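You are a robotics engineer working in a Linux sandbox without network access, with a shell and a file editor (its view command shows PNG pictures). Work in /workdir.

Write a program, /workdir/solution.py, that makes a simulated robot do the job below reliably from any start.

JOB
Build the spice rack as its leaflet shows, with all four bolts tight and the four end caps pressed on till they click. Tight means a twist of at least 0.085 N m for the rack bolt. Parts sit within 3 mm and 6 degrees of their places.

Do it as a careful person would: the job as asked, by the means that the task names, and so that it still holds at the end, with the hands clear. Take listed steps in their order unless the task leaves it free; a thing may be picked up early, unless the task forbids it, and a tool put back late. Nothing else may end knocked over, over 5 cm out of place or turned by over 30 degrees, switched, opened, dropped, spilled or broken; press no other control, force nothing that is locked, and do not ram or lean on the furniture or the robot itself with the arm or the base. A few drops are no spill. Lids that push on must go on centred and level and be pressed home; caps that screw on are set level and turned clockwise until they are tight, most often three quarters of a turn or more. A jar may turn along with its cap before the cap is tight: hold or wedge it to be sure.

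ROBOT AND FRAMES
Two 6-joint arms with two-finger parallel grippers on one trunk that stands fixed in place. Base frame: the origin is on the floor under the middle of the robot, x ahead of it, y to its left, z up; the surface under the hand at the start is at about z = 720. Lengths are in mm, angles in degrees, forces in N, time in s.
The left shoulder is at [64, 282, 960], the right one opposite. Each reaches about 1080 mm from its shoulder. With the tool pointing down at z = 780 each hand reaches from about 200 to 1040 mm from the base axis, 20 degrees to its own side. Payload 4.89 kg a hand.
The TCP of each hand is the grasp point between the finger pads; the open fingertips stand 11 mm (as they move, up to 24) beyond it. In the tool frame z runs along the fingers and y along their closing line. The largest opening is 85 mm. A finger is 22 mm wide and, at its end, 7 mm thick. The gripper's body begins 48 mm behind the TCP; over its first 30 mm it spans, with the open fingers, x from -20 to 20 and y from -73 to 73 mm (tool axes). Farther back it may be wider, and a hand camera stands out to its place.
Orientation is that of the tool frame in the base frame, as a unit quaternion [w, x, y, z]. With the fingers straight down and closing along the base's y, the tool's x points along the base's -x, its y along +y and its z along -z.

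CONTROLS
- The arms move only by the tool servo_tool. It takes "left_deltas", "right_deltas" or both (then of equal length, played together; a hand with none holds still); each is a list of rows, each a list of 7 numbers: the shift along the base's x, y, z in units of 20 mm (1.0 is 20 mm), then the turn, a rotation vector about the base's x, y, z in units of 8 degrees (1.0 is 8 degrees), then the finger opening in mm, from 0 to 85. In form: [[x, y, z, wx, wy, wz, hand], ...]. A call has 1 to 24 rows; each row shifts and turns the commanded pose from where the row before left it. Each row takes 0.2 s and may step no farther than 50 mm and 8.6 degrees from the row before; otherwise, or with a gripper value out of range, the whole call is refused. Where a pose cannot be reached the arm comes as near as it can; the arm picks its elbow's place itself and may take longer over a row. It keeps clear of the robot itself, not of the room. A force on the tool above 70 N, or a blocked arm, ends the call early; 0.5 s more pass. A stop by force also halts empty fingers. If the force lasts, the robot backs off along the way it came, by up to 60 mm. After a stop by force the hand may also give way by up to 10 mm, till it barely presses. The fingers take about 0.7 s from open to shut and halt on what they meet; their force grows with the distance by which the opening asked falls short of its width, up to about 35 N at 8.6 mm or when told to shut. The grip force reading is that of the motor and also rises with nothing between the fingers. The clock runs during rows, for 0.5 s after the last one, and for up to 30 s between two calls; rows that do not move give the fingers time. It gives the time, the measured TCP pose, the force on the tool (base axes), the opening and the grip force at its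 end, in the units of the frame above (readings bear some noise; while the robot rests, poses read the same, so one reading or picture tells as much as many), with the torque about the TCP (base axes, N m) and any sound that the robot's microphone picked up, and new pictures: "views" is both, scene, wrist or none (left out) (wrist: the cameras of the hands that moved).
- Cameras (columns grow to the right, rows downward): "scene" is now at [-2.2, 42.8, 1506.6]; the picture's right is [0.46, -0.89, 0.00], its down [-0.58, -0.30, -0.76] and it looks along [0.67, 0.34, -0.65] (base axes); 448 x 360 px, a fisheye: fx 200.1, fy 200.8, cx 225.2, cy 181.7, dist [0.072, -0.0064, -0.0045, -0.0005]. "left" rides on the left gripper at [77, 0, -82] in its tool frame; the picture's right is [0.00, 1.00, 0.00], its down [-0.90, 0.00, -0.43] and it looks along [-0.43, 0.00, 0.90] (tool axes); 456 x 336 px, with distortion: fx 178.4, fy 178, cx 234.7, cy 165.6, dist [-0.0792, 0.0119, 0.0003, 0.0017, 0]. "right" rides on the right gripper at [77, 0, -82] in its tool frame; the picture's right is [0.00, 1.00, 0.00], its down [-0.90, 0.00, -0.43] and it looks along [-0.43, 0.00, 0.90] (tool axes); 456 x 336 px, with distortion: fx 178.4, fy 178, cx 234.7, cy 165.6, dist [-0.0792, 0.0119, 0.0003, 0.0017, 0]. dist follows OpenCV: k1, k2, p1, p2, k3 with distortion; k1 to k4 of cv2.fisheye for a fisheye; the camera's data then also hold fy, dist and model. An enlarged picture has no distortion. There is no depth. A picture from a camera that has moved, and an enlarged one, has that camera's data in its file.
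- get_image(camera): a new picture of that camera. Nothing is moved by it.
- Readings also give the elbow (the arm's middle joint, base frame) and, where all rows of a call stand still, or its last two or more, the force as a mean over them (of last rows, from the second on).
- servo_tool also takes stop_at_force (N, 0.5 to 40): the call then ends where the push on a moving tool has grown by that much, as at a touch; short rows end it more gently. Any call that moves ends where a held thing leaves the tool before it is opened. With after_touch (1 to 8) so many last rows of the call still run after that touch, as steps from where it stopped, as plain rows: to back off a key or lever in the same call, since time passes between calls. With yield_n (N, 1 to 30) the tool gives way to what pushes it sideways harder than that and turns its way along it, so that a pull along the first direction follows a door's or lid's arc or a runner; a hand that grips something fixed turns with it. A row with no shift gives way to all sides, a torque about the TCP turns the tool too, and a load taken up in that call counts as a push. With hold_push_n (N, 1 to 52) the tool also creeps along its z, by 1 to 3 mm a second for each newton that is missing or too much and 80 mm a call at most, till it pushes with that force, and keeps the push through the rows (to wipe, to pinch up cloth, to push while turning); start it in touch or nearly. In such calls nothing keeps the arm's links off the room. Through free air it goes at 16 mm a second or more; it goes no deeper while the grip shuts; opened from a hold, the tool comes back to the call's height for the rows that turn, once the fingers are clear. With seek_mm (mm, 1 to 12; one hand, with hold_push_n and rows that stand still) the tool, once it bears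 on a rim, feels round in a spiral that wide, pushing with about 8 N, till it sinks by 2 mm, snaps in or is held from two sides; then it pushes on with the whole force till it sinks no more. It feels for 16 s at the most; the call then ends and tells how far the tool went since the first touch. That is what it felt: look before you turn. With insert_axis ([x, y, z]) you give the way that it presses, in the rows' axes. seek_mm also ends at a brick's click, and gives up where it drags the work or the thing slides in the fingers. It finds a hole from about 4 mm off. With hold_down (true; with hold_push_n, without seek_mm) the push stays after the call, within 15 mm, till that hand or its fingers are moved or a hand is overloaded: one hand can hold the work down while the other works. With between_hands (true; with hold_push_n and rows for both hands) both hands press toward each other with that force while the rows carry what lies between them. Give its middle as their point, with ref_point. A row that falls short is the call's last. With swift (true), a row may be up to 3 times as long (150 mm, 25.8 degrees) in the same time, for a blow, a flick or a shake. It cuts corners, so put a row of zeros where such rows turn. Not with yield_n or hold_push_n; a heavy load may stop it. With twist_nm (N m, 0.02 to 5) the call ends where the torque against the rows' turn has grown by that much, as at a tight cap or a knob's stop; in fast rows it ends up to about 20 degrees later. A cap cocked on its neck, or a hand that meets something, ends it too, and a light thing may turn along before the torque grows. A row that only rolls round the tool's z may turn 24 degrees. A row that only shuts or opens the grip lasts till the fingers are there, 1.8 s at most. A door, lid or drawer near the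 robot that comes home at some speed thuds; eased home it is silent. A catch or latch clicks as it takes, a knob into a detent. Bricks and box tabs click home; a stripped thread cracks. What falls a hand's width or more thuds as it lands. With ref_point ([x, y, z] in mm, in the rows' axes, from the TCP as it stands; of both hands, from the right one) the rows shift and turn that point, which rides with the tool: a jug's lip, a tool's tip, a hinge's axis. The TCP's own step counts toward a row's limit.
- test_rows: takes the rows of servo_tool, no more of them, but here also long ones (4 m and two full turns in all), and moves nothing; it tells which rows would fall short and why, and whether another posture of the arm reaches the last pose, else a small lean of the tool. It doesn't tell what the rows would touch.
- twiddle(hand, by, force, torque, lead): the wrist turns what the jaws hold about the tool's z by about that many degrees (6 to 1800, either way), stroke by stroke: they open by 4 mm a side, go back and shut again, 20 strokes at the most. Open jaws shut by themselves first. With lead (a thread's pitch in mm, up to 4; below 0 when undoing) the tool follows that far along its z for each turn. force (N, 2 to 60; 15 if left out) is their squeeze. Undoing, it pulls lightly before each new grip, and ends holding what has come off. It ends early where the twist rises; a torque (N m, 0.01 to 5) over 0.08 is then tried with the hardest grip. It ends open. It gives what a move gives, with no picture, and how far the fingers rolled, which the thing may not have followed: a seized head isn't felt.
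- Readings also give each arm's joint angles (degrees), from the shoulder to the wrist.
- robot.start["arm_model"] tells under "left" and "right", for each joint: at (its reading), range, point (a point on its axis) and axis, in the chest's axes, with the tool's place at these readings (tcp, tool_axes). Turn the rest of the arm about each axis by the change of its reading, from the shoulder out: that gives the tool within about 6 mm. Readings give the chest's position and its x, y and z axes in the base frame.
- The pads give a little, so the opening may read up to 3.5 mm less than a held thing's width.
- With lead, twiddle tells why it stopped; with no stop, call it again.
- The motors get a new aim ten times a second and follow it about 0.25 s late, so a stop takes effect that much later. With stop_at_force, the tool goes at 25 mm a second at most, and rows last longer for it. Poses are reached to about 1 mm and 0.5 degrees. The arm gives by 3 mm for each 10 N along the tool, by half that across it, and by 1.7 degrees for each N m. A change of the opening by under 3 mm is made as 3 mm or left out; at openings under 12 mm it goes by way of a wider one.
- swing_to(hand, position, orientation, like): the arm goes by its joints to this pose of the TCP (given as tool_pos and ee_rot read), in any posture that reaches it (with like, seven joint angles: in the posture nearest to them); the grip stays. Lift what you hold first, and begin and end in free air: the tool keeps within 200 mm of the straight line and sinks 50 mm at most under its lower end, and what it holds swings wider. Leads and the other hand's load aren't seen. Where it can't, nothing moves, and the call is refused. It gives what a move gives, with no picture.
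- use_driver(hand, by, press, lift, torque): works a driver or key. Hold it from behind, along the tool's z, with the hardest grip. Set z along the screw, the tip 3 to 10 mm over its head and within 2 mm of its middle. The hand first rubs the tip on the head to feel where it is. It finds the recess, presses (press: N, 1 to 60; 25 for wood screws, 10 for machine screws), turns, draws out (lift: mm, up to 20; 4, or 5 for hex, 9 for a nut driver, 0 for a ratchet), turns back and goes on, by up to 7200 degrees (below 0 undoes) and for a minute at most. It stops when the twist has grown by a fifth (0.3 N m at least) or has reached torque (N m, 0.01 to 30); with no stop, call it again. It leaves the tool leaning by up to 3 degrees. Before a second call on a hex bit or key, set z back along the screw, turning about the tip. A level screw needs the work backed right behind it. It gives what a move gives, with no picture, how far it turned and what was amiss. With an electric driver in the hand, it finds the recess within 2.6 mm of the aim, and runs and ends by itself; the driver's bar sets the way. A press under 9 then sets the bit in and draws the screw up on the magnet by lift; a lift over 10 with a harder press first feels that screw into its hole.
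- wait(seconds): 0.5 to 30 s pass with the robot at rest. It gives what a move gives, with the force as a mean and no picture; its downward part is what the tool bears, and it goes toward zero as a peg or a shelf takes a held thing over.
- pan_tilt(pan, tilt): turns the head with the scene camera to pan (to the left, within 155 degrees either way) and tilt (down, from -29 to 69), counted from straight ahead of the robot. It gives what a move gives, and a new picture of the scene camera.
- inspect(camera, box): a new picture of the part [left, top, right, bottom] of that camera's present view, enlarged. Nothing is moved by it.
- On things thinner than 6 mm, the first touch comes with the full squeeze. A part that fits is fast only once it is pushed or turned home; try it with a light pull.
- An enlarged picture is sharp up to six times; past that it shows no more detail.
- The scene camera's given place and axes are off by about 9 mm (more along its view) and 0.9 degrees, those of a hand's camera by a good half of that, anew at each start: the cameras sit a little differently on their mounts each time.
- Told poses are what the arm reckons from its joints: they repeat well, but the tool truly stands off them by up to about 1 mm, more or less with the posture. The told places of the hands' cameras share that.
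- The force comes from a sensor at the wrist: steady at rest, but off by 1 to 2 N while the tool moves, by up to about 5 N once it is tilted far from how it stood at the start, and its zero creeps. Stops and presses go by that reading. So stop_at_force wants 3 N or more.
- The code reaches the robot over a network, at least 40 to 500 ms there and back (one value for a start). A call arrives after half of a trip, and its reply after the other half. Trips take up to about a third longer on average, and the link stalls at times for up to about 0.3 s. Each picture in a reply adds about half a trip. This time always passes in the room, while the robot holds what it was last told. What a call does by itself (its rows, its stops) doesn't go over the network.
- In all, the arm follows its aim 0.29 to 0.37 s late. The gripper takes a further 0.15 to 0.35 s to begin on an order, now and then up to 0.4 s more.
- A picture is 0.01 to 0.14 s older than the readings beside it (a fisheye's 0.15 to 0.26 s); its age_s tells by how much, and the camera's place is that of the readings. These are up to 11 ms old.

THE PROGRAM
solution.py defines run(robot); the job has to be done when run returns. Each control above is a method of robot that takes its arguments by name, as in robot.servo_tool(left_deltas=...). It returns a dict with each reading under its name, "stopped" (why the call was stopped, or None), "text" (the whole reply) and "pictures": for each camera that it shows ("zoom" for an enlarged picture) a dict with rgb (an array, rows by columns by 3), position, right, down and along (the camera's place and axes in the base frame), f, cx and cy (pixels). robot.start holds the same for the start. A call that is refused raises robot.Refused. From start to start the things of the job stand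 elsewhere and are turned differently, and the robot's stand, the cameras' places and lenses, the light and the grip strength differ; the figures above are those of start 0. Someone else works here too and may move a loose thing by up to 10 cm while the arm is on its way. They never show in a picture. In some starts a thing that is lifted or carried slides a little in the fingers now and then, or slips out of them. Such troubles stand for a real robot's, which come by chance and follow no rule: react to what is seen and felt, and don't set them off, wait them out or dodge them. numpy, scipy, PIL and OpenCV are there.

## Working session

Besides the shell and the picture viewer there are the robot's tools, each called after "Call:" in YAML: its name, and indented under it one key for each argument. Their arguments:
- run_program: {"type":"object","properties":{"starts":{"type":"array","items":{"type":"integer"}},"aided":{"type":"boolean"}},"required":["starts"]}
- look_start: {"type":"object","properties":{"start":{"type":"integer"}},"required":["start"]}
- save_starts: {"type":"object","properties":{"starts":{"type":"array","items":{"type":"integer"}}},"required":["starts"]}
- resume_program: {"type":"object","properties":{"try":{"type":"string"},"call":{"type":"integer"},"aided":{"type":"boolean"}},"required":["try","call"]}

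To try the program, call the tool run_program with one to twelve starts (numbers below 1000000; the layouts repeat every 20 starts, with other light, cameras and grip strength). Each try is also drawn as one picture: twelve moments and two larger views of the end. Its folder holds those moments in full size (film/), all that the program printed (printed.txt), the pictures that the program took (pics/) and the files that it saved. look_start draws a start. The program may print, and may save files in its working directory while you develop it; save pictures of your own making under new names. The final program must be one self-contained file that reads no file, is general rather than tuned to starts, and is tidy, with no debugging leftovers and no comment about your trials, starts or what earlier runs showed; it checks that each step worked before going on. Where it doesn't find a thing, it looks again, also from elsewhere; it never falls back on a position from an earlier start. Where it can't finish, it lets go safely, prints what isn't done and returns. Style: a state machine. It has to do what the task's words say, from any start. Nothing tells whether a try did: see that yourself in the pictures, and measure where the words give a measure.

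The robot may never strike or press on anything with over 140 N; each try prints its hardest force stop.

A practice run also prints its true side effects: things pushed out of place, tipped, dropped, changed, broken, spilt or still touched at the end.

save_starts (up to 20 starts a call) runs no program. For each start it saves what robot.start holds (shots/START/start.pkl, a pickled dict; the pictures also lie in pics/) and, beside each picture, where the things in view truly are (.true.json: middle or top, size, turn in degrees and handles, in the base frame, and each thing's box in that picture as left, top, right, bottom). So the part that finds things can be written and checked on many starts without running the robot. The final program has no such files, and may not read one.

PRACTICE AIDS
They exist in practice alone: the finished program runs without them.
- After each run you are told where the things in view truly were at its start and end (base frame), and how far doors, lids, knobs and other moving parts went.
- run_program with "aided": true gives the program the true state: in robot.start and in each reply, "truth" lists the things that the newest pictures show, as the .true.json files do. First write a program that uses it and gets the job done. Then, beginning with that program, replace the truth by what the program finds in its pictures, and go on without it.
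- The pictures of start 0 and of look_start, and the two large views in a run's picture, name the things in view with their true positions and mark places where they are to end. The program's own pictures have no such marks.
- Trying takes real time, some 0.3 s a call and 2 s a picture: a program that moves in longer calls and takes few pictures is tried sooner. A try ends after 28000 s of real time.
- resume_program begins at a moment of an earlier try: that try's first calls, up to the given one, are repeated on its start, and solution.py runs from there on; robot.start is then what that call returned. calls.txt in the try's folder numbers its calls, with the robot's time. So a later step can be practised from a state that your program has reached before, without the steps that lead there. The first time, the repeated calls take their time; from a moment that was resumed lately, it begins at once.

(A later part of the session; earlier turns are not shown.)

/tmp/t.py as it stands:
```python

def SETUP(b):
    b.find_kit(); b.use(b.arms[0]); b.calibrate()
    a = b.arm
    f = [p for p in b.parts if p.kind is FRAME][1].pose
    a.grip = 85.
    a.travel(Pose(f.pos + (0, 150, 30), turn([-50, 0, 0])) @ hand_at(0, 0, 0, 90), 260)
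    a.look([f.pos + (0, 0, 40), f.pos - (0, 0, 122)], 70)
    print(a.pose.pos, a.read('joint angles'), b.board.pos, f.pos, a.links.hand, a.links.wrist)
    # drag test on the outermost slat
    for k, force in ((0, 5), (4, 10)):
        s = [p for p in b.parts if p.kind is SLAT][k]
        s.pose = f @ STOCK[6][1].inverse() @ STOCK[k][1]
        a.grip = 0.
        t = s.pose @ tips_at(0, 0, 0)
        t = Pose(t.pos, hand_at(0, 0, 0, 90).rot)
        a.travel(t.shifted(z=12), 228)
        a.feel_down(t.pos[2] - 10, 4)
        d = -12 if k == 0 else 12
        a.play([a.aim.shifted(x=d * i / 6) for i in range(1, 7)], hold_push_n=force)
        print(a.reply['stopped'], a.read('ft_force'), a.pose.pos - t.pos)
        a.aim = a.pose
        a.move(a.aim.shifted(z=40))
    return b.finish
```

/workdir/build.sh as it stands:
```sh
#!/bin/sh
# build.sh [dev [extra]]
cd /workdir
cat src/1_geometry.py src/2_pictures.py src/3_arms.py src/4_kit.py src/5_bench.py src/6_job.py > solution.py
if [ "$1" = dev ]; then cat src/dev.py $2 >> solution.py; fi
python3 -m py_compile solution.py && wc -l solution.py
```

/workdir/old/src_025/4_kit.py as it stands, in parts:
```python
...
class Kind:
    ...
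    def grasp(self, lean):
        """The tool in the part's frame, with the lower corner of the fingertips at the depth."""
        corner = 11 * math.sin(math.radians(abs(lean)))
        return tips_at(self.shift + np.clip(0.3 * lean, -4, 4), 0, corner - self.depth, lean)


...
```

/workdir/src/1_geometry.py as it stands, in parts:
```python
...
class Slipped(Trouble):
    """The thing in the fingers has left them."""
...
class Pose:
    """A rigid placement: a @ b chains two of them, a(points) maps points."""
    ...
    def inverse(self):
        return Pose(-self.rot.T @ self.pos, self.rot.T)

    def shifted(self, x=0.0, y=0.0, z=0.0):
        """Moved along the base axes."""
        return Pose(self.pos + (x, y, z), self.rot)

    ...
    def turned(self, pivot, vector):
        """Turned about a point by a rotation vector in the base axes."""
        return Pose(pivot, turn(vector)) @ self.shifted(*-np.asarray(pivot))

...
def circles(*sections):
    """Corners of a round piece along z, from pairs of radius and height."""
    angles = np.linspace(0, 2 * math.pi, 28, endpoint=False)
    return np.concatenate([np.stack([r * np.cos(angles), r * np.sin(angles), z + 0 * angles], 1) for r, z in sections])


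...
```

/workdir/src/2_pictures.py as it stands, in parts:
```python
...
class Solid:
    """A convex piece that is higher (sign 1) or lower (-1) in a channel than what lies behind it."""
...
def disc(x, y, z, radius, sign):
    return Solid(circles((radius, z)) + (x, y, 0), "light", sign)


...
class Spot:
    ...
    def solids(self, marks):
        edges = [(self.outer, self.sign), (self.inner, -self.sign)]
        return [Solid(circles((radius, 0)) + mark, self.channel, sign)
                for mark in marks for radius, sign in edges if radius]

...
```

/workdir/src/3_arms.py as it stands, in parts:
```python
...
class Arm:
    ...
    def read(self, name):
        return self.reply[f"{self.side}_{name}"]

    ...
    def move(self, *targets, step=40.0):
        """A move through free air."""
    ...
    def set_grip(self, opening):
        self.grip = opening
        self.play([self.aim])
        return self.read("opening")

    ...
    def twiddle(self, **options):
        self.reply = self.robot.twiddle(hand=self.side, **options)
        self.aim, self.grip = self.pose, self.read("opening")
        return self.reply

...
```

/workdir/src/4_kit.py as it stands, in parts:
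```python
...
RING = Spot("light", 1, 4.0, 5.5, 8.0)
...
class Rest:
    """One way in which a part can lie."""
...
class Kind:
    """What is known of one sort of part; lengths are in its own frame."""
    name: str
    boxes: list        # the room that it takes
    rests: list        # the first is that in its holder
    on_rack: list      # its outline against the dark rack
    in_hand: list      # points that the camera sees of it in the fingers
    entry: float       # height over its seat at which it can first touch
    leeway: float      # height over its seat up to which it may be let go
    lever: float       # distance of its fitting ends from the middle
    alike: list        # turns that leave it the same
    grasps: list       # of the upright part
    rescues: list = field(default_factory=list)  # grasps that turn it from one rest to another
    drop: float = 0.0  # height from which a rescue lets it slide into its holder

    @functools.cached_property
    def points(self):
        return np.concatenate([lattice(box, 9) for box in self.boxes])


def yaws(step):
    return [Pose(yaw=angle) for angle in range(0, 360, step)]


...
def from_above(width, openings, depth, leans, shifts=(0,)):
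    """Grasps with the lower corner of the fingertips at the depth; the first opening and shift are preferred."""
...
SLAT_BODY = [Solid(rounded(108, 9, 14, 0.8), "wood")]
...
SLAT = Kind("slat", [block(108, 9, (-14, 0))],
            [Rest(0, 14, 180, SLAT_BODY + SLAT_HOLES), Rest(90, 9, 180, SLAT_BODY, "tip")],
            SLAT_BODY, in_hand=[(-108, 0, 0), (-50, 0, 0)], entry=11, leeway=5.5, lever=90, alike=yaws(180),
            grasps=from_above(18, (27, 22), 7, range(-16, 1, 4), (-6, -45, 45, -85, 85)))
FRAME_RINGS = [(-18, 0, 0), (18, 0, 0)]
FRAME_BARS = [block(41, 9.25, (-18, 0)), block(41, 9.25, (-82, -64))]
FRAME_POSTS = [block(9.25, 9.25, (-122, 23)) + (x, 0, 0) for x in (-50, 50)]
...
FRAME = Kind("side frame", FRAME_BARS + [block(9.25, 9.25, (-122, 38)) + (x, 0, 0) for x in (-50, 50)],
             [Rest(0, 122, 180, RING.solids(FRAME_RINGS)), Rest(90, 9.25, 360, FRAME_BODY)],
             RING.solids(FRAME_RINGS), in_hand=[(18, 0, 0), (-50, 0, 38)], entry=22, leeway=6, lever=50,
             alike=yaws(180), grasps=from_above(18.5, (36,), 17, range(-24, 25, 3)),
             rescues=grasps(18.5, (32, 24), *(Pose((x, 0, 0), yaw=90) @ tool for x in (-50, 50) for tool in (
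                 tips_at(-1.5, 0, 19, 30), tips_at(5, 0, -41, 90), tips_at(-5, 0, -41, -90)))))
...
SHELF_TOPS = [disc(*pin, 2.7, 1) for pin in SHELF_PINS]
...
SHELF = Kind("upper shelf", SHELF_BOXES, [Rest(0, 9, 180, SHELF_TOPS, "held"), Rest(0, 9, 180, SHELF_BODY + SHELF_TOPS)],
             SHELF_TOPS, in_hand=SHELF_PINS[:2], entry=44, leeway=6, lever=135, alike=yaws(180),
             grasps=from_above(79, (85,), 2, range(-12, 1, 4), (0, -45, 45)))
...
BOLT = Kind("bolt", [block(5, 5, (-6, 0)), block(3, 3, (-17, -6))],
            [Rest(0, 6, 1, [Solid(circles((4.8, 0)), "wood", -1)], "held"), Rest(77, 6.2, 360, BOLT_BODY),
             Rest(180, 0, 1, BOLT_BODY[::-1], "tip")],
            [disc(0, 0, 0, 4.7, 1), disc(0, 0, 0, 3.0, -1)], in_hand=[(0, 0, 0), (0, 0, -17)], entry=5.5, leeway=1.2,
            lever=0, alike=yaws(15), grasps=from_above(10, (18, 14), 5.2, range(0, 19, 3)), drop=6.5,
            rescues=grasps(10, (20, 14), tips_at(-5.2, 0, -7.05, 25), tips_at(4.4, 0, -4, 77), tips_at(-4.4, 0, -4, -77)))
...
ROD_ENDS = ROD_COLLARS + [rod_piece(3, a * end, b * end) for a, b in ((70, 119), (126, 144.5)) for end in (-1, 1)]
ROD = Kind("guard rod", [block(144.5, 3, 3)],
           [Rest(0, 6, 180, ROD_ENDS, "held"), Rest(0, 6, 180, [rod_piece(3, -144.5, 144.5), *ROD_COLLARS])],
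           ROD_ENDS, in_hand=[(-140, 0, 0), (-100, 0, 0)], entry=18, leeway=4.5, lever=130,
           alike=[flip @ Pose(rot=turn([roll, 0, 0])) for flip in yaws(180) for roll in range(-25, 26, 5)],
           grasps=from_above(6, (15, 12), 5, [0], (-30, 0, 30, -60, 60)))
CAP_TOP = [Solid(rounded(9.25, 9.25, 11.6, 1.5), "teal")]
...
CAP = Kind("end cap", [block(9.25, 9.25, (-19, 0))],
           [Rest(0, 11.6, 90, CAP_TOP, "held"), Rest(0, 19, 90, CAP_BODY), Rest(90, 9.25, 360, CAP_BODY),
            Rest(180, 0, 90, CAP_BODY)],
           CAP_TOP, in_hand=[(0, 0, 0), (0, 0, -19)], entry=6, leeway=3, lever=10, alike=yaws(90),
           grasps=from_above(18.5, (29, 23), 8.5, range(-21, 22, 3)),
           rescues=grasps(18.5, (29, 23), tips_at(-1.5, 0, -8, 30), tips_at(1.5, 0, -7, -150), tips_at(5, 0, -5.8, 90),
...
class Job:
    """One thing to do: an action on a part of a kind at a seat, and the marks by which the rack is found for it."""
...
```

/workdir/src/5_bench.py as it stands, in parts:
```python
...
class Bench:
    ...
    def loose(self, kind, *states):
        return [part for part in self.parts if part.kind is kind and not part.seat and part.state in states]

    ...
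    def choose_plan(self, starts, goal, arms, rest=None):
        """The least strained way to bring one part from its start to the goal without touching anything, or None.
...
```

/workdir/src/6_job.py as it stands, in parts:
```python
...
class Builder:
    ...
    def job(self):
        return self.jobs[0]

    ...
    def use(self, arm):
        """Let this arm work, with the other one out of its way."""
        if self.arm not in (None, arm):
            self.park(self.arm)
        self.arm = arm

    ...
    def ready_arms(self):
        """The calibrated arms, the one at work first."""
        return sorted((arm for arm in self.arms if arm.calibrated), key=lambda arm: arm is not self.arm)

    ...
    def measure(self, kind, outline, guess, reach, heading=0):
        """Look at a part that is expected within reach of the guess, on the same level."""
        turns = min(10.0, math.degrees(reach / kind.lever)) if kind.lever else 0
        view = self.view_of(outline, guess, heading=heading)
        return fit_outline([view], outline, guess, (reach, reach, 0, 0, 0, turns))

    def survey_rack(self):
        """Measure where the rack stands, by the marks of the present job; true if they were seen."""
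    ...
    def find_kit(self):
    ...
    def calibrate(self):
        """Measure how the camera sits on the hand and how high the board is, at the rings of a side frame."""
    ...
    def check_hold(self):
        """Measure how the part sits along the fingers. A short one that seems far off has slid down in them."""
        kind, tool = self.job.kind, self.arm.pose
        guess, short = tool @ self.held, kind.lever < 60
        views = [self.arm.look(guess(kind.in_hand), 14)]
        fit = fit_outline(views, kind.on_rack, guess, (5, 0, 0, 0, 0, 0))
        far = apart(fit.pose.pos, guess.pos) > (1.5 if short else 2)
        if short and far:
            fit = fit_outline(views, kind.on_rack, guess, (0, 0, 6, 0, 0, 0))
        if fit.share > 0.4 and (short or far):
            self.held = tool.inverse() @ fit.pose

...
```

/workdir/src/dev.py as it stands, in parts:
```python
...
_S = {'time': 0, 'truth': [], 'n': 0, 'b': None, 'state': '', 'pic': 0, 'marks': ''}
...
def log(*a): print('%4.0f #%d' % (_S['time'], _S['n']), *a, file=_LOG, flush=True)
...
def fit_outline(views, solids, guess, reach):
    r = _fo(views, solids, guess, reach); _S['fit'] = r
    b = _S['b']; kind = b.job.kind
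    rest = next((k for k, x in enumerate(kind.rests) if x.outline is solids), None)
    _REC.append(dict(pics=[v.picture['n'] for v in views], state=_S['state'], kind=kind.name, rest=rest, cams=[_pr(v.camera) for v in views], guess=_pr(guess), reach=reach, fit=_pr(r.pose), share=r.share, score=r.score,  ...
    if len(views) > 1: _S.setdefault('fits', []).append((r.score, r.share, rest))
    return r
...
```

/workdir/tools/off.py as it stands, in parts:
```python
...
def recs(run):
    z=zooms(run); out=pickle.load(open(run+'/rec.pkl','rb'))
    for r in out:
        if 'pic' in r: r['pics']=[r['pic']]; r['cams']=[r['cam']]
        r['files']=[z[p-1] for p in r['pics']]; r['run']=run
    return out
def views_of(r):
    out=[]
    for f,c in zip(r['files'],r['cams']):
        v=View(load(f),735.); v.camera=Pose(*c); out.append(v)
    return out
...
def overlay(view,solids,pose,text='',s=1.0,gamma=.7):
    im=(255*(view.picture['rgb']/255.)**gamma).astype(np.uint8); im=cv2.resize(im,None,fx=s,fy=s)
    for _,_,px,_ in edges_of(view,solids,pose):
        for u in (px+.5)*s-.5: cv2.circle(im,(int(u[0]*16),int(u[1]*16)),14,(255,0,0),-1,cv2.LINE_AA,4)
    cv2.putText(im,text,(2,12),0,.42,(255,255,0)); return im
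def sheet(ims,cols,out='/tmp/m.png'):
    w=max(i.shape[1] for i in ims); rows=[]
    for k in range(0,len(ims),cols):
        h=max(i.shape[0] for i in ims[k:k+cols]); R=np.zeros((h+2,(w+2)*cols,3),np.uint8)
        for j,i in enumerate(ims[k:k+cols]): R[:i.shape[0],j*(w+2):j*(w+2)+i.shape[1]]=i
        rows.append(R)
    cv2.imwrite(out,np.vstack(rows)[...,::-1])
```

View /workdir/runs/026_start9/film.png

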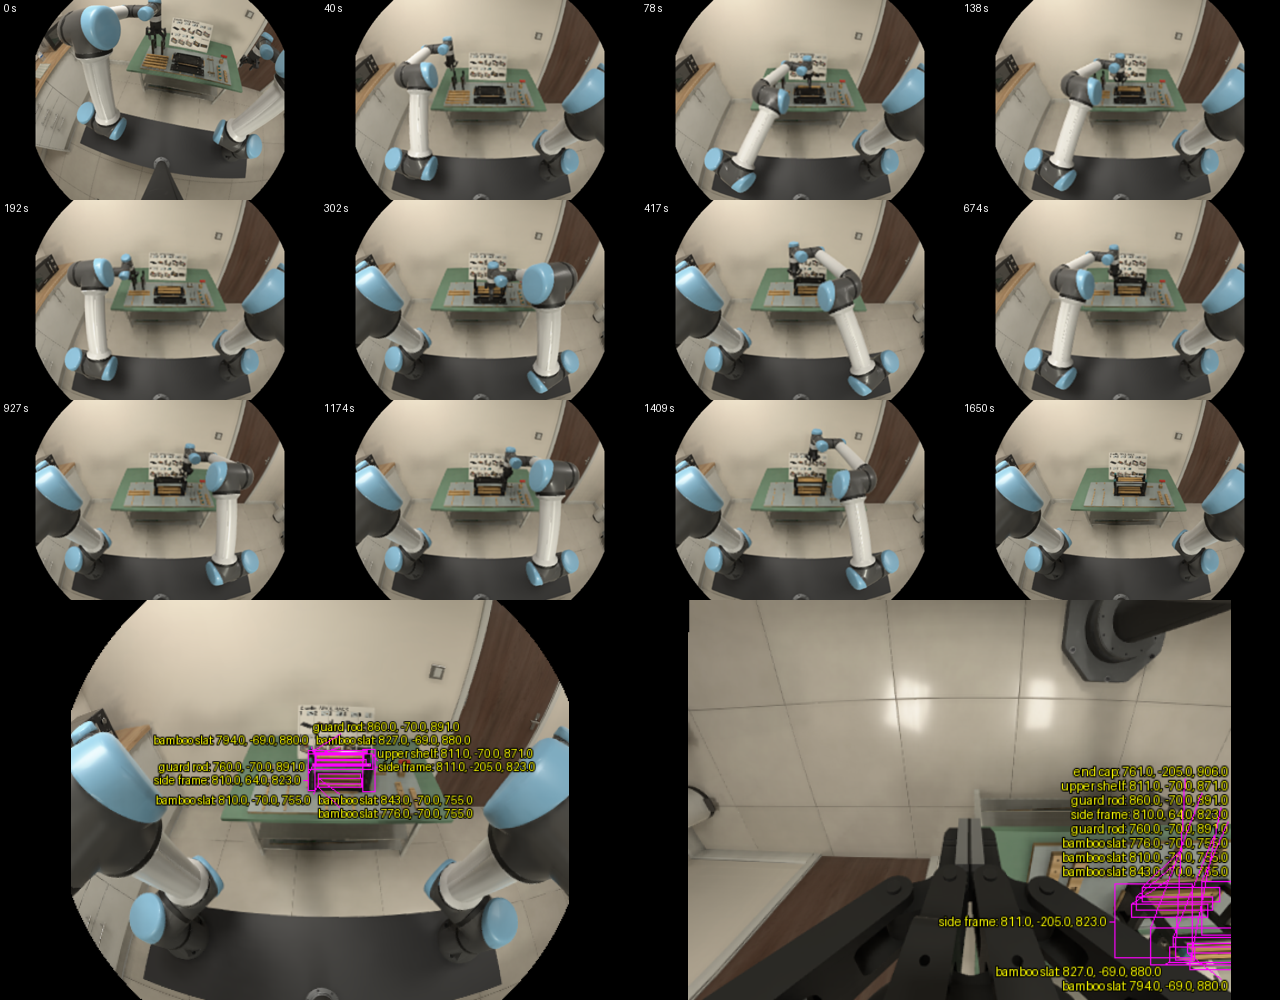

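```bash
cd /workdir && ls -la --time-style=full-iso runs/026_start9 runs/026_start13 | cut -c30-; ls -la --time-style=full-iso runs/026_start9/pics | sed -n '4p;$p' | cut -c30-; sed -n 294,304p runs/026_start9/calls.txt | cut -c1-260; grep -c . runs/026_start9/calls.txt; grep -h "measure bolt\|feel" runs/026_start*/log.txt | cut -c1-120 | awk '/bolt/{print $NF} /feel/{printf "gap %s ", $6}' | tr '\n' ' '
```

```text
4096 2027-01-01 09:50:25.650837062 +0000 .
4096 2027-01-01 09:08:24.674716543 +0000 ..
2504 1970-01-01 00:00:00.000000000 +0000 calls.txt
4096 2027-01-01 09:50:25.454837052 +0000 film
1888 1970-01-01 00:00:00.000000000 +0000 film.png
2415 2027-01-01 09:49:55.234835608 +0000 log.txt
2288 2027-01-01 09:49:22.042980600 +0000 pics
  24 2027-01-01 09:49:55.234804060 +0000 printed.txt
2542 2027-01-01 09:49:55.234835608 +0000 rec.pkl
0532 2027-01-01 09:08:24.684569766 +0000 solution.py



4096 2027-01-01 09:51:05.138838949 +0000 .
4096 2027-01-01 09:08:24.674716543 +0000 ..
3212 1970-01-01 00:00:00.000000000 +0000 calls.txt
4096 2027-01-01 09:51:04.878838937 +0000 film
4454 1970-01-01 00:00:00.000000000 +0000 film.png
3535 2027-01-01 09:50:35.554837535 +0000 log.txt
2288 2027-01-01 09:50:00.761778416 +0000 pics
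 102 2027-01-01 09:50:35.553634620 +0000 printed.txt
4811 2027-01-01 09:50:35.554837535 +0000 rec.pkl
0532 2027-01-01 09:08:24.625670329 +0000 solution.py
71 1970-01-01 00:00:00.000000000 +0000 000_left.json
23 1970-01-01 00:00:00.000000000 +0000 641_zoom.png
294 514.6 s servo_tool
295 515.9 s servo_tool
296 517.7 s servo_tool
297 580.4 s twiddle
298 640.3 s twiddle
299 674.1 s twiddle
300 675.7 s servo_tool
301 676.8 s servo_tool
302 677.8 s servo_tool
303 681.9 s servo_tool
304 683.5 s servo_tool
590
gap 0.2 gap 0.0 gap 0.0 gap 0.2 gap 0.1 gap -0.1 1.00 gap -0.2 0.80 1.00 gap 0.4 0.55 1.00 gap -0.2 0.77 1.00 gap 0.1 0.84 0.79 0.59 0.77 0.86 gap 0.1 gap -0.1 gap -0.0 gap 0.1 gap -0.5 gap -0.2 gap -0.1 gap -0.4 gap -0.0 gap -0.1 gap 0.1 gap -0.0 gap -0.0 gap -0.7 1.00 gap -0.6 0.73 1.00 gap -0.5 0.77 1.00 gap -0.2 0.86 1.00 gap -0.4 0.95 0.77 0.57 0.68 0.88 0.86 gap -0.1 gap -0.0 gap -0.0 gap -0.3 gap 0.7 gap -0.6 gap -0.7 gap -0.5 
```

```bash
cd /workdir && cat > /tmp/h.py <<'E'
exec(open('/workdir/tools/off.py').read())
R=[r for run in sorted(glob.glob('runs/02[46]_*')) for r in recs(run) if r['state'] in('check_seat','tighten') and r['kind']=='bolt']
M={'now':BOLT.on_rack,'outer':[disc(0,0,0,4.7,1)],'outer5':[disc(0,0,0,5,1)],'cyl':[Solid(circles((4.9,0),(4.9,-6)),'light',1)],'hex':[disc(0,0,0,4.7,1),Solid(circles((2.6,0)),'light',-1)],'gl':[Solid(circles((4.8,0)),'glint')]}
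for n,so in M.items():
    F=[fit_outline(views_of(r),so,Pose(*r['guess']),(5,5,0,0,0,0)) for r in R]
    d=np.array([(Pose(*r['guess']).inverse()@f.pose).pos for r,f in zip(R,F)])
    print(n,np.sort([f.share for f in F])[:8],'bad',[round(f.share,2) for r,f in zip(R,F) if r['share']<.4],np.sort(np.hypot(*d.T[:2]))[-4:])
R.sort(key=lambda r:r['share'])
sheet([overlay(views_of(r)[0],BOLT.on_rack,Pose(*r['fit']),'%.2f'%r['share'],.7) for r in R[:7]+R[-1:]],4)
E
python3 /tmp/h.py
```

```text
now [0.43 0.55 0.57 0.59 0.62 0.68 0.71 0.73] bad [0.43] [1.39 1.5  1.78 2.7 ]
outer [0.14 0.96 1.   1.   1.   1.   1.   1.  ] bad [0.14] [1.33 1.53 1.85 4.67]
outer5 [0.14 0.93 0.93 0.93 0.93 0.93 0.93 0.93] bad [0.14] [1.32 1.52 1.82 4.93]
cyl [0.34 0.63 0.66 0.71 0.74 0.76 0.76 0.84] bad [0.34] [1.69 2.01 2.48 9.12]
hex [0.46 0.61 0.61 0.62 0.62 0.62 0.64 0.64] bad [0.46] [1.33 1.61 1.79 2.24]
gl [0.54 1.   1.   1.   1.   1.   1.   1.  ] bad [0.54] [1.36 1.54 1.85 5.3 ]
```

View /tmp/m.png

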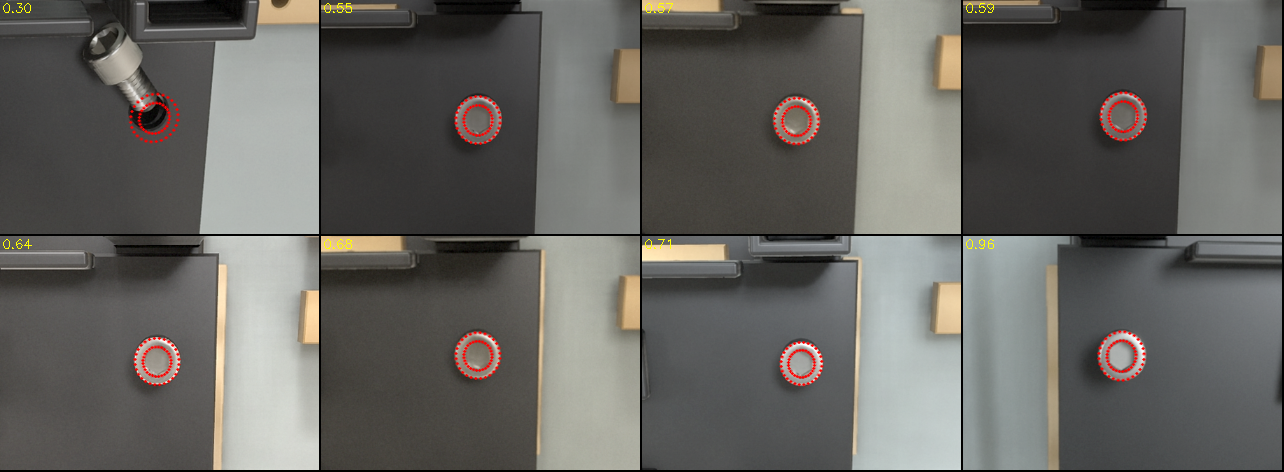

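```bash
cd /workdir && python3 - <<'E'
p='src/4_kit.py'; s=open(p).read()
s=s.replace('''    in_hand: list      # points that the camera sees of it in the fingers
''','''    in_hand: list      # and as the camera sees it in the fingers,
    shown: list        # round these points
''')
s=s.replace("SLAT_BODY, in_hand=[","SLAT_BODY, SLAT_BODY, shown=[")
s=s.replace("RING.solids(FRAME_RINGS), in_hand=[","FRAME_TOPS, FRAME_TOPS, shown=[").replace("Rest(0, 122, 180, RING.solids(FRAME_RINGS))","Rest(0, 122, 180, FRAME_TOPS)")
s=s.replace("FRAME_BARS = [","FRAME_TOPS = RING.solids(FRAME_RINGS)\nFRAME_BARS = [")
s=s.replace("SHELF_TOPS, in_hand=","SHELF_TOPS, SHELF_TOPS, shown=")
s=s.replace('''[disc(0, 0, 0, 4.7, 1), disc(0, 0, 0, 3.0, -1)], in_hand=[(0, 0, 0), (0, 0, -17)], entry=5.5, leeway=1.2,
            lever=0, alike=yaws(15), grasps=from_above(10, (18, 14), 5.2, range(0, 19, 3)), drop=6.5,''','''[disc(0, 0, 0, 4.7, 1)], [disc(0, 0, 0, 4.7, 1), disc(0, 0, 0, 3.0, -1)], shown=[(0, 0, 0), (0, 0, -17)],
            entry=5.5, leeway=1.2, lever=0, alike=yaws(15), drop=6.5,
            grasps=from_above(10, (18, 14), 5.2, range(0, 19, 3)),''')
s=s.replace("ROD_ENDS, in_hand=","ROD_ENDS, ROD_ENDS, shown=").replace("CAP_TOP, in_hand=","CAP_TOP, CAP_TOP, shown=")
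open(p,'w').write(s)
p='src/6_job.py'; s=open(p).read()
s=s.replace("guess(kind.in_hand), 14)","guess(kind.shown), 14)").replace("fit_outline(views, kind.on_rack, guess","fit_outline(views, kind.in_hand, guess")
open(p,'w').write(s)
p='src/3_arms.py'; s=open(p).read()
s=s.replace('''self.aim, self.grip = self.pose, self.read("opening")''','''self.aim, self.grip = self.pose, min(85.0, self.read("opening"))''')
open(p,'w').write(s)
E
cat > src/drops.py <<'E'

# scenario: (kind, stock index, lift, shift xy, turn vector in base axes)
def SETUP(b):
    b.find_kit(); b.use(b.arms[0]); b.attempts = 1; _S['state'] = 'calibrate'; b.calibrate()
    b.survey_rack()
    key = (round(b.bench.board.pos[0] / 50 - .2) * 50 + 10, round(b.bench.board.pos[1] / 50 + .4) * 50 - 20)
    sc = SCENARIOS[key]; log('scenario', key)
    if any(s[0] in (BOLT, CAP, ROD) for s in sc):
        b.use(b.arms[1]); b.attempts = 1; b.calibrate()
    first = b.jobs[0]; b.jobs = []
    for s in sc:
        part = [p for p in b.bench.parts if p.kind is s[0]][s[1]]
        j = Job('fit', s[0], b.bench.rack.inverse() @ part.home, first.spot, first.marks); j.part, j.drop = part, s[2:]
        b.jobs.append(j)
    b.survey_rack = lambda: True
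    b.check_hold = lambda: None
    def check_seat():
        p = next(p for p in b.bench.parts if p.seat is b.job.seat)
        f = b.measure(p.kind, p.kind.rests[0].outline, b.seat, 5)
        p.seat, p.state, p.pose, p.rest = None, 'stock', b.seat, p.kind.rests[0]
        return b.job_done
    b.check_seat = check_seat
    nj = b.next_job
    def next_job():
        b.arms[1].calibrated, was = True, b.arms[1].calibrated
        try: return nj()
        finally: b.arms[1].calibrated = was
    b.next_job = next_job
    return b.next_job
def HOOK(b, state):
    if state.__name__ == 'choose_way' and not b.bench.loose(b.job.kind, 'astray'):
        j = b.job
        if j.part.state == 'lost': return b.job_done
        b.plan = b.bench.choose_plan({j.part: j.part.pose}, b.seat, b.ready_arms())
        if b.plan:
            b.use(b.plan.arm); return b.find_part
    if state.__name__ == 'finish' and len(b.jobs) > 1: return b.job_done
    if state.__name__ == 'carry' and b.job.drop:
        (lift, shift, vec), a = b.job.drop, b.arm; b.job.drop = None
        t = (b.plan.start @ b.plan.grasp.tool).shifted(z=lift)
        a.move(t.shifted(z=max(0, 60 - lift)), t.shifted(*shift, z=max(0, 60 - lift)).turned(t.shifted(*shift).pos, vec), t.shifted(*shift).turned(t.shifted(*shift).pos, vec))
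        a.set_grip(85. if b.job.kind is SHELF else 50.)
        b.robot.wait(seconds=1.5)
        raise Slipped('dropped on purpose')
E
cat > /tmp/sc.py <<'E'
SCENARIOS = {
 (610, -20): [(BOLT, 1, 110, (8, 25), (0, 0, 0)), (CAP, 1, 40, (0, 45), (0, 55, 0)), (CAP, 2, 130, (10, 12), (20, 30, 0)), (BOLT, 2, 130, (12, 3), (0, 10, 0)), (ROD, 0, 60, (10, 25), (0, 0, 8))],
 (660, -20): [(SLAT, 0, 100, (20, 10), (0, 0, 12)), (SHELF, 0, 90, (25, 15), (0, 0, 5)), (SLAT, 1, 50, (0, 0), (0, 40, 0)), (FRAME, 1, 40, (0, 30), (-12, 0, 0))],
}
E
cat /tmp/sc.py src/drops.py > /tmp/t.py && ./build.sh dev /tmp/t.py
```

```text
1679 solution.py
```

Call:
run_program:
  starts: [7,17]
  aided: true

```text
start 7: the program crashed; ended at 92 s after 49 calls; force stops 0; side effects: none; picture: runs/027_start7/film.png
truly, at the start (base frame, mm): bamboo slat middle [445.0, 275.0, 748.0], turned -90.0 degrees; bamboo slat middle [481.0, 275.0, 748.0], turned -90.0 degrees; bamboo slat middle [517.0, 275.0, 748.0], turned -90.0 degrees; bamboo slat middle [553.0, 275.0, 748.0], turned -90.0 degrees; bamboo slat middle [589.0, 275.0, 748.0], turned -90.0 degrees; side frame middle [682.0, 330.0, 815.0], turned -90.0 degrees; guard rod middle [590.0, -220.0, 754.0], turned 0.0 degrees; side frame middle [682.0, 240.0, 815.0], turned -90.0 degrees; guard rod middle [590.0, -260.0, 754.0], turned 0.0 degrees; upper shelf middle [470.0, -20.0, 755.0], turned -90.0 degrees; rack bolt middle [450.0, -385.0, 749.0], turned -90.0 degrees; end cap middle [455.0, -322.0, 748.0], turned -90.0 degrees; rack bolt middle [485.0, -385.0, 749.0], turned -90.0 degrees; end cap middle [503.0, -322.0, 748.0], turned -90.0 degrees; rack bolt middle [520.0, -385.0, 749.0], turned -90.0 degrees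; end cap middle [551.0, -322.0, 748.0], turned -90.0 degrees
truly, at the end (base frame, mm): bamboo slat middle [445.0, 275.0, 748.0], turned -90.0 degrees; bamboo slat middle [481.0, 275.0, 748.0], turned -90.0 degrees; bamboo slat middle [517.0, 275.0, 748.0], turned -90.0 degrees; bamboo slat middle [553.0, 275.0, 748.0], turned -90.0 degrees; bamboo slat middle [589.0, 275.0, 748.0], turned -90.0 degrees; side frame middle [682.0, 330.0, 815.0], turned -90.0 degrees; guard rod middle [590.0, -220.0, 754.0], turned 0.0 degrees; side frame middle [682.0, 240.0, 815.0], turned -90.0 degrees; guard rod middle [590.0, -260.0, 754.0], turned 0.0 degrees; upper shelf middle [470.0, -20.0, 755.0], turned -90.0 degrees; end cap middle [455.0, -322.0, 748.0], turned -90.0 degrees; rack bolt middle [485.0, -385.0, 749.0], turned -90.0 degrees; end cap middle [503.0, -322.0, 748.0], turned -90.0 degrees; rack bolt middle [520.0, -385.0, 749.0], turned -90.0 degrees; end cap middle [551.0, -322.0, 748.0], turned -90.0 degrees; rack bolt middle [555.0, -385.0, 749.0], turned -90.0 degrees
Traceback (most recent call last):
  File "solution.py", line 1612, in run
    if 'SETUP' in globals(): state = SETUP(b) or state
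                                     ~~~~~^^^
  File "solution.py", line 1644, in SETUP
    b.use(b.arms[1]); b.attempts = 1; b.calibrate()
                                      ~~~~~~~~~~~^^
  File "solution.py", line 1560, in g
    r = f(self, *a, **k); after(self, r, a, before); return r
  File "solution.py", line 1217, in calibrate
    arm.move(top.shifted(z=70), top.shifted(z=14))
    ~~~~~~~~^^^^^^^^^^^^^^^^^^^^^^^^^^^^^^^^^^^^^^
  File "solution.py", line 521, in move
    raise Trouble(f"the {self.side} arm did not get to {np.round(targets[-1].pos)}")
<run_path>.Trouble: the right arm did not get to [682. 240. 160.]

start 17: the program ran to its end; ended at 1555 s after 934 calls; force stops 0; side effects: sr slat0 on the floor; picture: runs/027_start17/film.png
truly, at the start (base frame, mm): bamboo slat middle [495.0, 275.0, 748.0], turned -90.0 degrees; bamboo slat middle [531.0, 275.0, 748.0], turned -90.0 degrees; bamboo slat middle [567.0, 275.0, 748.0], turned -90.0 degrees; bamboo slat middle [603.0, 275.0, 748.0], turned -90.0 degrees; bamboo slat middle [639.0, 275.0, 748.0], turned -90.0 degrees; side frame middle [732.0, 330.0, 815.0], turned -90.0 degrees; guard rod middle [640.0, -220.0, 754.0], turned 0.0 degrees; side frame middle [732.0, 240.0, 815.0], turned -90.0 degrees; guard rod middle [640.0, -260.0, 754.0], turned 0.0 degrees; upper shelf middle [520.0, -20.0, 755.0], turned -90.0 degrees; rack bolt middle [500.0, -385.0, 749.0], turned -90.0 degrees; end cap middle [505.0, -322.0, 748.0], turned -90.0 degrees; rack bolt middle [535.0, -385.0, 749.0], turned -90.0 degrees; end cap middle [553.0, -322.0, 748.0], turned -90.0 degrees; end cap middle [601.0, -322.0, 748.0], turned -90.0 degrees; rack bolt middle [605.0, -385.0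, 749.0], turned -90.0 degrees
truly, at the end (base frame, mm): bamboo slat middle [270.0, 443.0, 7.0], turned 28.0 degrees; bamboo slat middle [564.0, 268.0, 750.0], turned -116.0 degrees; bamboo slat middle [567.0, 273.0, 766.0], turned -85.0 degrees; bamboo slat middle [611.0, 272.0, 748.0], turned -100.0 degrees; bamboo slat middle [642.0, 274.0, 748.0], turned -94.0 degrees; side frame middle [741.0, 433.0, 740.0], turned 90.0 degrees; guard rod middle [640.0, -220.0, 754.0], turned 0.0 degrees; side frame middle [733.0, 330.0, 815.0], turned -90.0 degrees; guard rod middle [640.0, -260.0, 754.0], turned 0.0 degrees; upper shelf middle [520.0, -20.0, 755.0], turned -90.0 degrees; end cap middle [505.0, -322.0, 748.0], turned -90.0 degrees; end cap middle [553.0, -322.0, 748.0], turned -90.0 degrees; end cap middle [601.0, -322.0, 748.0], turned -90.0 degrees; end cap middle [649.0, -322.0, 748.0], turned -90.0 degrees
trouble: dropped on purpose
trouble: a slat is not found
trouble: dropped on purpose
trouble: dropped on purpose
trouble: the slat does not go into its place
trouble: the slat does not go into its place
trouble: a slat is not found
trouble: the slat does not go into its place
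trouble: the slat does not go into its place
trouble: the slat does not go into its place
trouble: the slat does not go into its place
trouble: the slat does not go into its place
trouble: dropped on purpose
the spice rack is built
```

```bash
cd /workdir; cat runs/027_start7/log.txt | head -8 | cut -c1-200; grep -v "settled" runs/027_start17/log.txt | cut -c1-210 | head -120
```

```text
   8 #4 board [618.95  -1.9    0.  ] h0.00 0.67
  42 #23   mount left [-0.48 -0.19 -2.28 -0.22 -0.35 -0.73] level 735.60 [609.81 -19.94   0.  ] h0.00
  53 #29   rack True [609.75 -19.78   0.  ] h-0.02 n6 miss 0.26 tilt 0
  53 #29 scenario (610, -20)
  92 #49 Traceback (most recent call last):
  File "solution.py", line 1612, in run
    if 'SETUP' in globals(): state = SETUP(b) or state
                                     ~~~~~^^^
   8 #4 board [628.98 -19.25   0.  ] h0.00 0.65
  39 #23   mount left [-0.76 -0.62 -1.5   0.1   0.31  0.31] level 735.70 [660.22 -19.62   0.  ] h0.00
  49 #29   rack True [660.18 -19.83   0.  ] h0.02 n6 miss 0.27 tilt 0
  49 #29 scenario (660, -20)
  49 #29 JOB fit slat [-165.  295.   20.] attempt 1
  53 #31   measure slat p13 [ 0.14 -0.36 -0.  ] h-0.02 share 1.00 T-d [-0.4 -0.2  0. ] yaw -90.0 tilt 0
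  53 #31   plan left o27 c0 y90 t0 s472 y90 t0 s472 cpu 3
  70 #39     ['heard: thud, thud']
  72 #40 TROUBLE in carry dropped on purpose
  72 #40     at [515.9 278.6 136.5] h-77.82 from [495.41 275.24  20.  ] to [495.06 275.11  20.  ]
  75 #42 JOB fit slat [-165.  295.   20.] attempt 2
  75 #42   find_missing
  80 #44   measure slat p14 [ 0.05 -0.28 -0.  ] h0.02 share 1.00 T-d [-0.3 -0.2  0. ] yaw -90.0 tilt 0
  82 #46   measure slat p15 [-0.05 -0.19 -0.  ] h0.00 share 1.00 T-d [-0.3 -0.1  0. ] yaw -90.0 tilt 0
  85 #48       pattern p16 r16 0.10[486. 291.]
  85 #48       pattern p16 r16 0.09[491. 291.]
  85 #48   examine p16 False {} [495.41 275.24  20.  ] cpu 4
  87 #50       pattern p17 r70 0.86[531. 275.] 0.72[532. 263.] 0.71[532. 287.]
  87 #50       pattern p17 r70 0.75[538. 275.] 0.59[572. 275.] 0.55[539. 263.]
  92 #52       pattern p18 r16 0.86[532. 273.]
  92 #52       pattern p18 r16 0.62[539. 275.]
  92 #52   examine p18 False {} [532.41 263.24  20.  ] cpu 8
  96 #54       pattern p19 r16 0.86[531. 272.]
  96 #54       pattern p19 r16 0.62[538. 275.]
  96 #54   examine p19 False {} [532.41 287.24  20.  ] cpu 9
  99 #56       pattern p20 r16 0.79[532. 267.]
  99 #56       pattern p20 r16 0.52[540. 267.]
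 109 #62   examine p23 False {1: '1.30/0.67'} [531.41 251.24  20.  ] cpu 10
 112 #64       pattern p24 r16 0.80[532. 283.]
 112 #64       pattern p24 r16 0.53[540. 283.]
 122 #70   examine p27 False {1: '1.40/0.70', 0: '2.23/1.00'} [531.41 299.24  20.  ] cpu 12
 126 #72       pattern p28 r16 0.70[532. 255.]
 126 #72       pattern p28 r16 0.44[536. 255.]
 136 #78   examine p31 False {1: '0.76/0.39', 0: '0.77/0.42'} [532.41 239.24  20.  ] cpu 14
 139 #80       pattern p32 r70 0.68[532. 300.] 0.64[568. 300.] 0.60[532. 313.]
 139 #80       pattern p32 r70 0.46[539. 300.] 0.44[577. 300.] 0.39[538. 312.]
 144 #82       pattern p33 r16 0.79[568. 284.]
 144 #82       pattern p33 r16 0.53[577. 284.]
 154 #88   examine p36 False {1: '1.47/0.82', 0: '2.18/1.00'} [568.02 300.11  20.  ] cpu 20
 158 #90       pattern p37 r16 0.71[532. 297.]
 158 #90       pattern p37 r16 0.43[541. 297.]
 169 #96   examine p40 False {0: '0.75/0.46', 1: '0.80/0.44'} [532.02 313.11  20.  ] cpu 22
 173 #98       pattern p41 r16 0.71[568. 297.]
 173 #98       pattern p41 r16 0.44[577. 297.]
 182 #104   examine p44 False {1: '0.75/0.46', 0: '0.83/0.46'} [568.02 313.11  20.  ] cpu 24
 186 #106       pattern p45 r16 0.64[532. 310.]
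 186 #106       pattern p45 r16 0.38[536. 310.]
 196 #112   examine p48 False {1: '0.69/0.34', 0: '0.74/0.36'} [532.02 326.11  20.  ] cpu 26
 201 #114       pattern p49 r16 0.62[568. 310.]
 201 #114       pattern p49 r16 0.38[578. 310.]
 210 #120   examine p52 False {1: '0.61/0.36', 0: '0.71/0.35'} [568.02 326.11  20.  ] cpu 28
 214 #122       pattern p53 r70 0.87[603. 276.] 0.87[640. 276.] 0.74[603. 289.]
 214 #122       pattern p53 r70 0.78[646. 276.] 0.75[610. 276.] 0.59[646. 289.]
 219 #124       pattern p54 r16 0.87[604. 275.]
 219 #124       pattern p54 r16 0.64[611. 275.]
 219 #124   examine p54 False {} [603.07 289.17  20.  ] cpu 32
 222 #126       pattern p55 r16 0.87[604. 275.]
 222 #126       pattern p55 r16 0.60[611. 275.]
 222 #126   examine p55 False {} [603.07 263.17  20.  ] cpu 33
 224 #128       pattern p56 r16 0.87[640. 275.]
 224 #128       pattern p56 r16 0.62[645. 275.]
 224 #128   examine p56 False {} [640.07 289.17  20.  ] cpu 34
 226 #130       pattern p57 r16 0.87[640. 276.]
 226 #130       pattern p57 r16 0.62[645. 275.]
 226 #130   examine p57 False {} [640.07 263.17  20.  ] cpu 35
 229 #132       pattern p58 r70 0.69[640. 300.] 0.67[603. 300.] 0.61[640. 313.]
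 229 #132       pattern p58 r70 0.51[646. 300.] 0.45[610. 300.] 0.43[646. 313.]
 234 #134       pattern p59 r16 0.78[640. 284.]
 234 #134       pattern p59 r16 0.53[645. 284.]
 242 #140   examine p62 False {1: '1.39/0.69', 0: '2.21/1.00'} [640.02 300.17  20.  ] cpu 40
 246 #142       pattern p63 r16 0.79[604. 284.]
 246 #142       pattern p63 r16 0.52[613. 284.]
 255 #148   examine p66 False {1: '1.32/0.70', 0: '2.22/1.00'} [603.02 300.17  20.  ] cpu 42
 258 #150       pattern p67 r16 0.70[640. 297.]
 258 #150       pattern p67 r16 0.46[645. 297.]
 268 #156   examine p70 False {1: '0.81/0.42', 0: '0.82/0.46'} [640.02 313.17  20.  ] cpu 44
 271 #158       pattern p71 r16 0.71[604. 297.]
 271 #158       pattern p71 r16 0.43[609. 297.]
 281 #164   examine p74 False {1: '0.79/0.43', 0: '0.86/0.47'} [603.02 313.17  20.  ] cpu 46
 285 #166       pattern p75 r16 0.64[640. 310.]
 285 #166       pattern p75 r16 0.40[645. 310.]
 294 #172   examine p78 False {1: '0.71/0.34', 0: '0.71/0.37'} [640.02 326.17  20.  ] cpu 49
 298 #174       pattern p79 r16 0.63[604. 310.]
 298 #174       pattern p79 r16 0.37[614. 310.]
 307 #180   examine p82 False {1: '0.60/0.36', 0: '0.71/0.35'} [603.02 326.17  20.  ] cpu 51
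 312 #182       pattern p83 r70 0.37[532. 180.] 0.32[532. 167.] 0.32[568. 180.]
 312 #182       pattern p83 r70 0.31[447.  47.] 0.30[447.  60.] 0.30[447.  73.]
 317 #184       pattern p84 r70 0.40[639. 180.] 0.36[603. 180.] 0.35[595.  40.]
 317 #184       pattern p84 r70 0.42[601.  40.] 0.38[600.  52.] 0.31[706. 139.]
 322 #186       pattern p85 r16 0.40[595.  24.]
 322 #186       pattern p85 r16 0.48[600.  24.]
 332 #192   examine p88 False {0: '0.41/0.29', 1: '0.50/0.28'} [601.12  40.04  15.  ] cpu 60
 336 #194       pattern p89 r70 0.16[815. 174.] 0.16[815. 187.] 0.16[794. 248.]
 336 #194       pattern p89 r70 0.17[814. 311.] 0.17[820. 170.] 0.17[820. 187.]
 341 #196       pattern p90 r70 0.18[768. 308.] 0.18[795. 305.] 0.17[737. 306.]
 341 #196       pattern p90 r70 0.20[723. 298.] 0.19[738. 299.] 0.17[779. 329.]
 341 #196 TROUBLE in find_missing a slat is not found
 347 #198 JOB fit slat [-165.  295.   20.] attempt 3
 347 #198 JOB fit upper shelf [-140.    0.   17.] attempt 1
 351 #200   measure upper shelf p91 [-0.09 -0.05  0.  ] h0.00 share 1.00 T-d [-0.2 -0.  -0.3] yaw -90.0 tilt 0
 351 #200   plan left o85 c0 y90 t0 s293 y90 t0 s293 cpu 66
 370 #209 TROUBLE in carry dropped on purpose
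 370 #209     at [545.5  -4.4 117.5] h-85.22 from [520.23 -19.98  17.  ] to [520.18 -19.88  17.  ]
 372 #211 JOB fit upper shelf [-140.    0.   17.] attempt 2
 372 #211   find_missing
 377 #213       pattern p92 r16 0.42[512.  -8.]
 377 #213       pattern p92 r16 0.25[536.  -8.]
 387 #219   examine p95 False {0: '1.12/0.53'} [520.23 -19.98  17.  ] cpu 68
 390 #221       pattern p96 r70 0.68[545.  -4.] 0.43[580.  -2.] 0.43[587. -20.]
 390 #221       pattern p96 r70 0.44[547.  -7.] 0.32[548. -19.] 0.29[546.   5.]
 396 #223       pattern p97 r16 0.60[545.  -5.]
 396 #223       pattern p97 r16 0.24[546.  -8.]
 406 #229   examine p100 True {0: '2.02/0.90'} [545.42  -4.53  18.02] h94.93 rest 0 tilt 2.2 T-d [-0.4  0.4  0.7] yaw -85.0 tilt 2 cpu 73
 406 #229 JOB fit upper shelf [-140.    0.   17.] attempt 3
 409 #231   measure upper shelf p101 [0.14 0.19 0.01] h-0.00 share 1.00 T-d [-0.2  0.3  0.7] yaw -85.0 tilt 2
 409 #231   plan left o85 c0 y95 t10 s316 y90 t8 s316 cpu 73
 438 #243     feel True gap -0.9 o 78.7 F [0.3, -0.2, -1.1] T [-0.01, 0.04, 0.02]
 446 #247   measure upper shelf p102 [-0.38 -0.31  0.  ] h0.06 share 1.00 T-d [-0.5  0.3 -0.3] yaw -90.0 tilt 0
 446 #247 JOB fit slat [-129.  295.   20.] attempt 1
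 450 #249   measure slat p103 [0.   0.26 0.  ] h-0.02 share 1.00 T-d [-0.1 -0.2  0. ] yaw -90.0 tilt 0
```

```bash
cd /workdir && ls && cat build.sh && wc -l src/*.py && ls runs | tail -8
```

```text
__pycache__
build.sh
old
pics
runs
shots
solution.py
src
start0
tools
#!/bin/sh
# build.sh [dev [extra]]
cd /workdir
cat src/1_geometry.py src/2_pictures.py src/3_arms.py src/4_kit.py src/5_bench.py src/6_job.py > solution.py
if [ "$1" = dev ]; then cat src/dev.py $2 >> solution.py; fi
python3 -m py_compile solution.py && wc -l solution.py
  134 src/1_geometry.py
  245 src/2_pictures.py
  189 src/3_arms.py
  219 src/4_kit.py
  170 src/5_bench.py
  566 src/6_job.py
  108 src/dev.py
   44 src/drops.py
    5 src/notight.py
 1680 total
024_start7
024_start8
024_start9
025_start1
026_start13
026_start9
027_start17
027_start7
```

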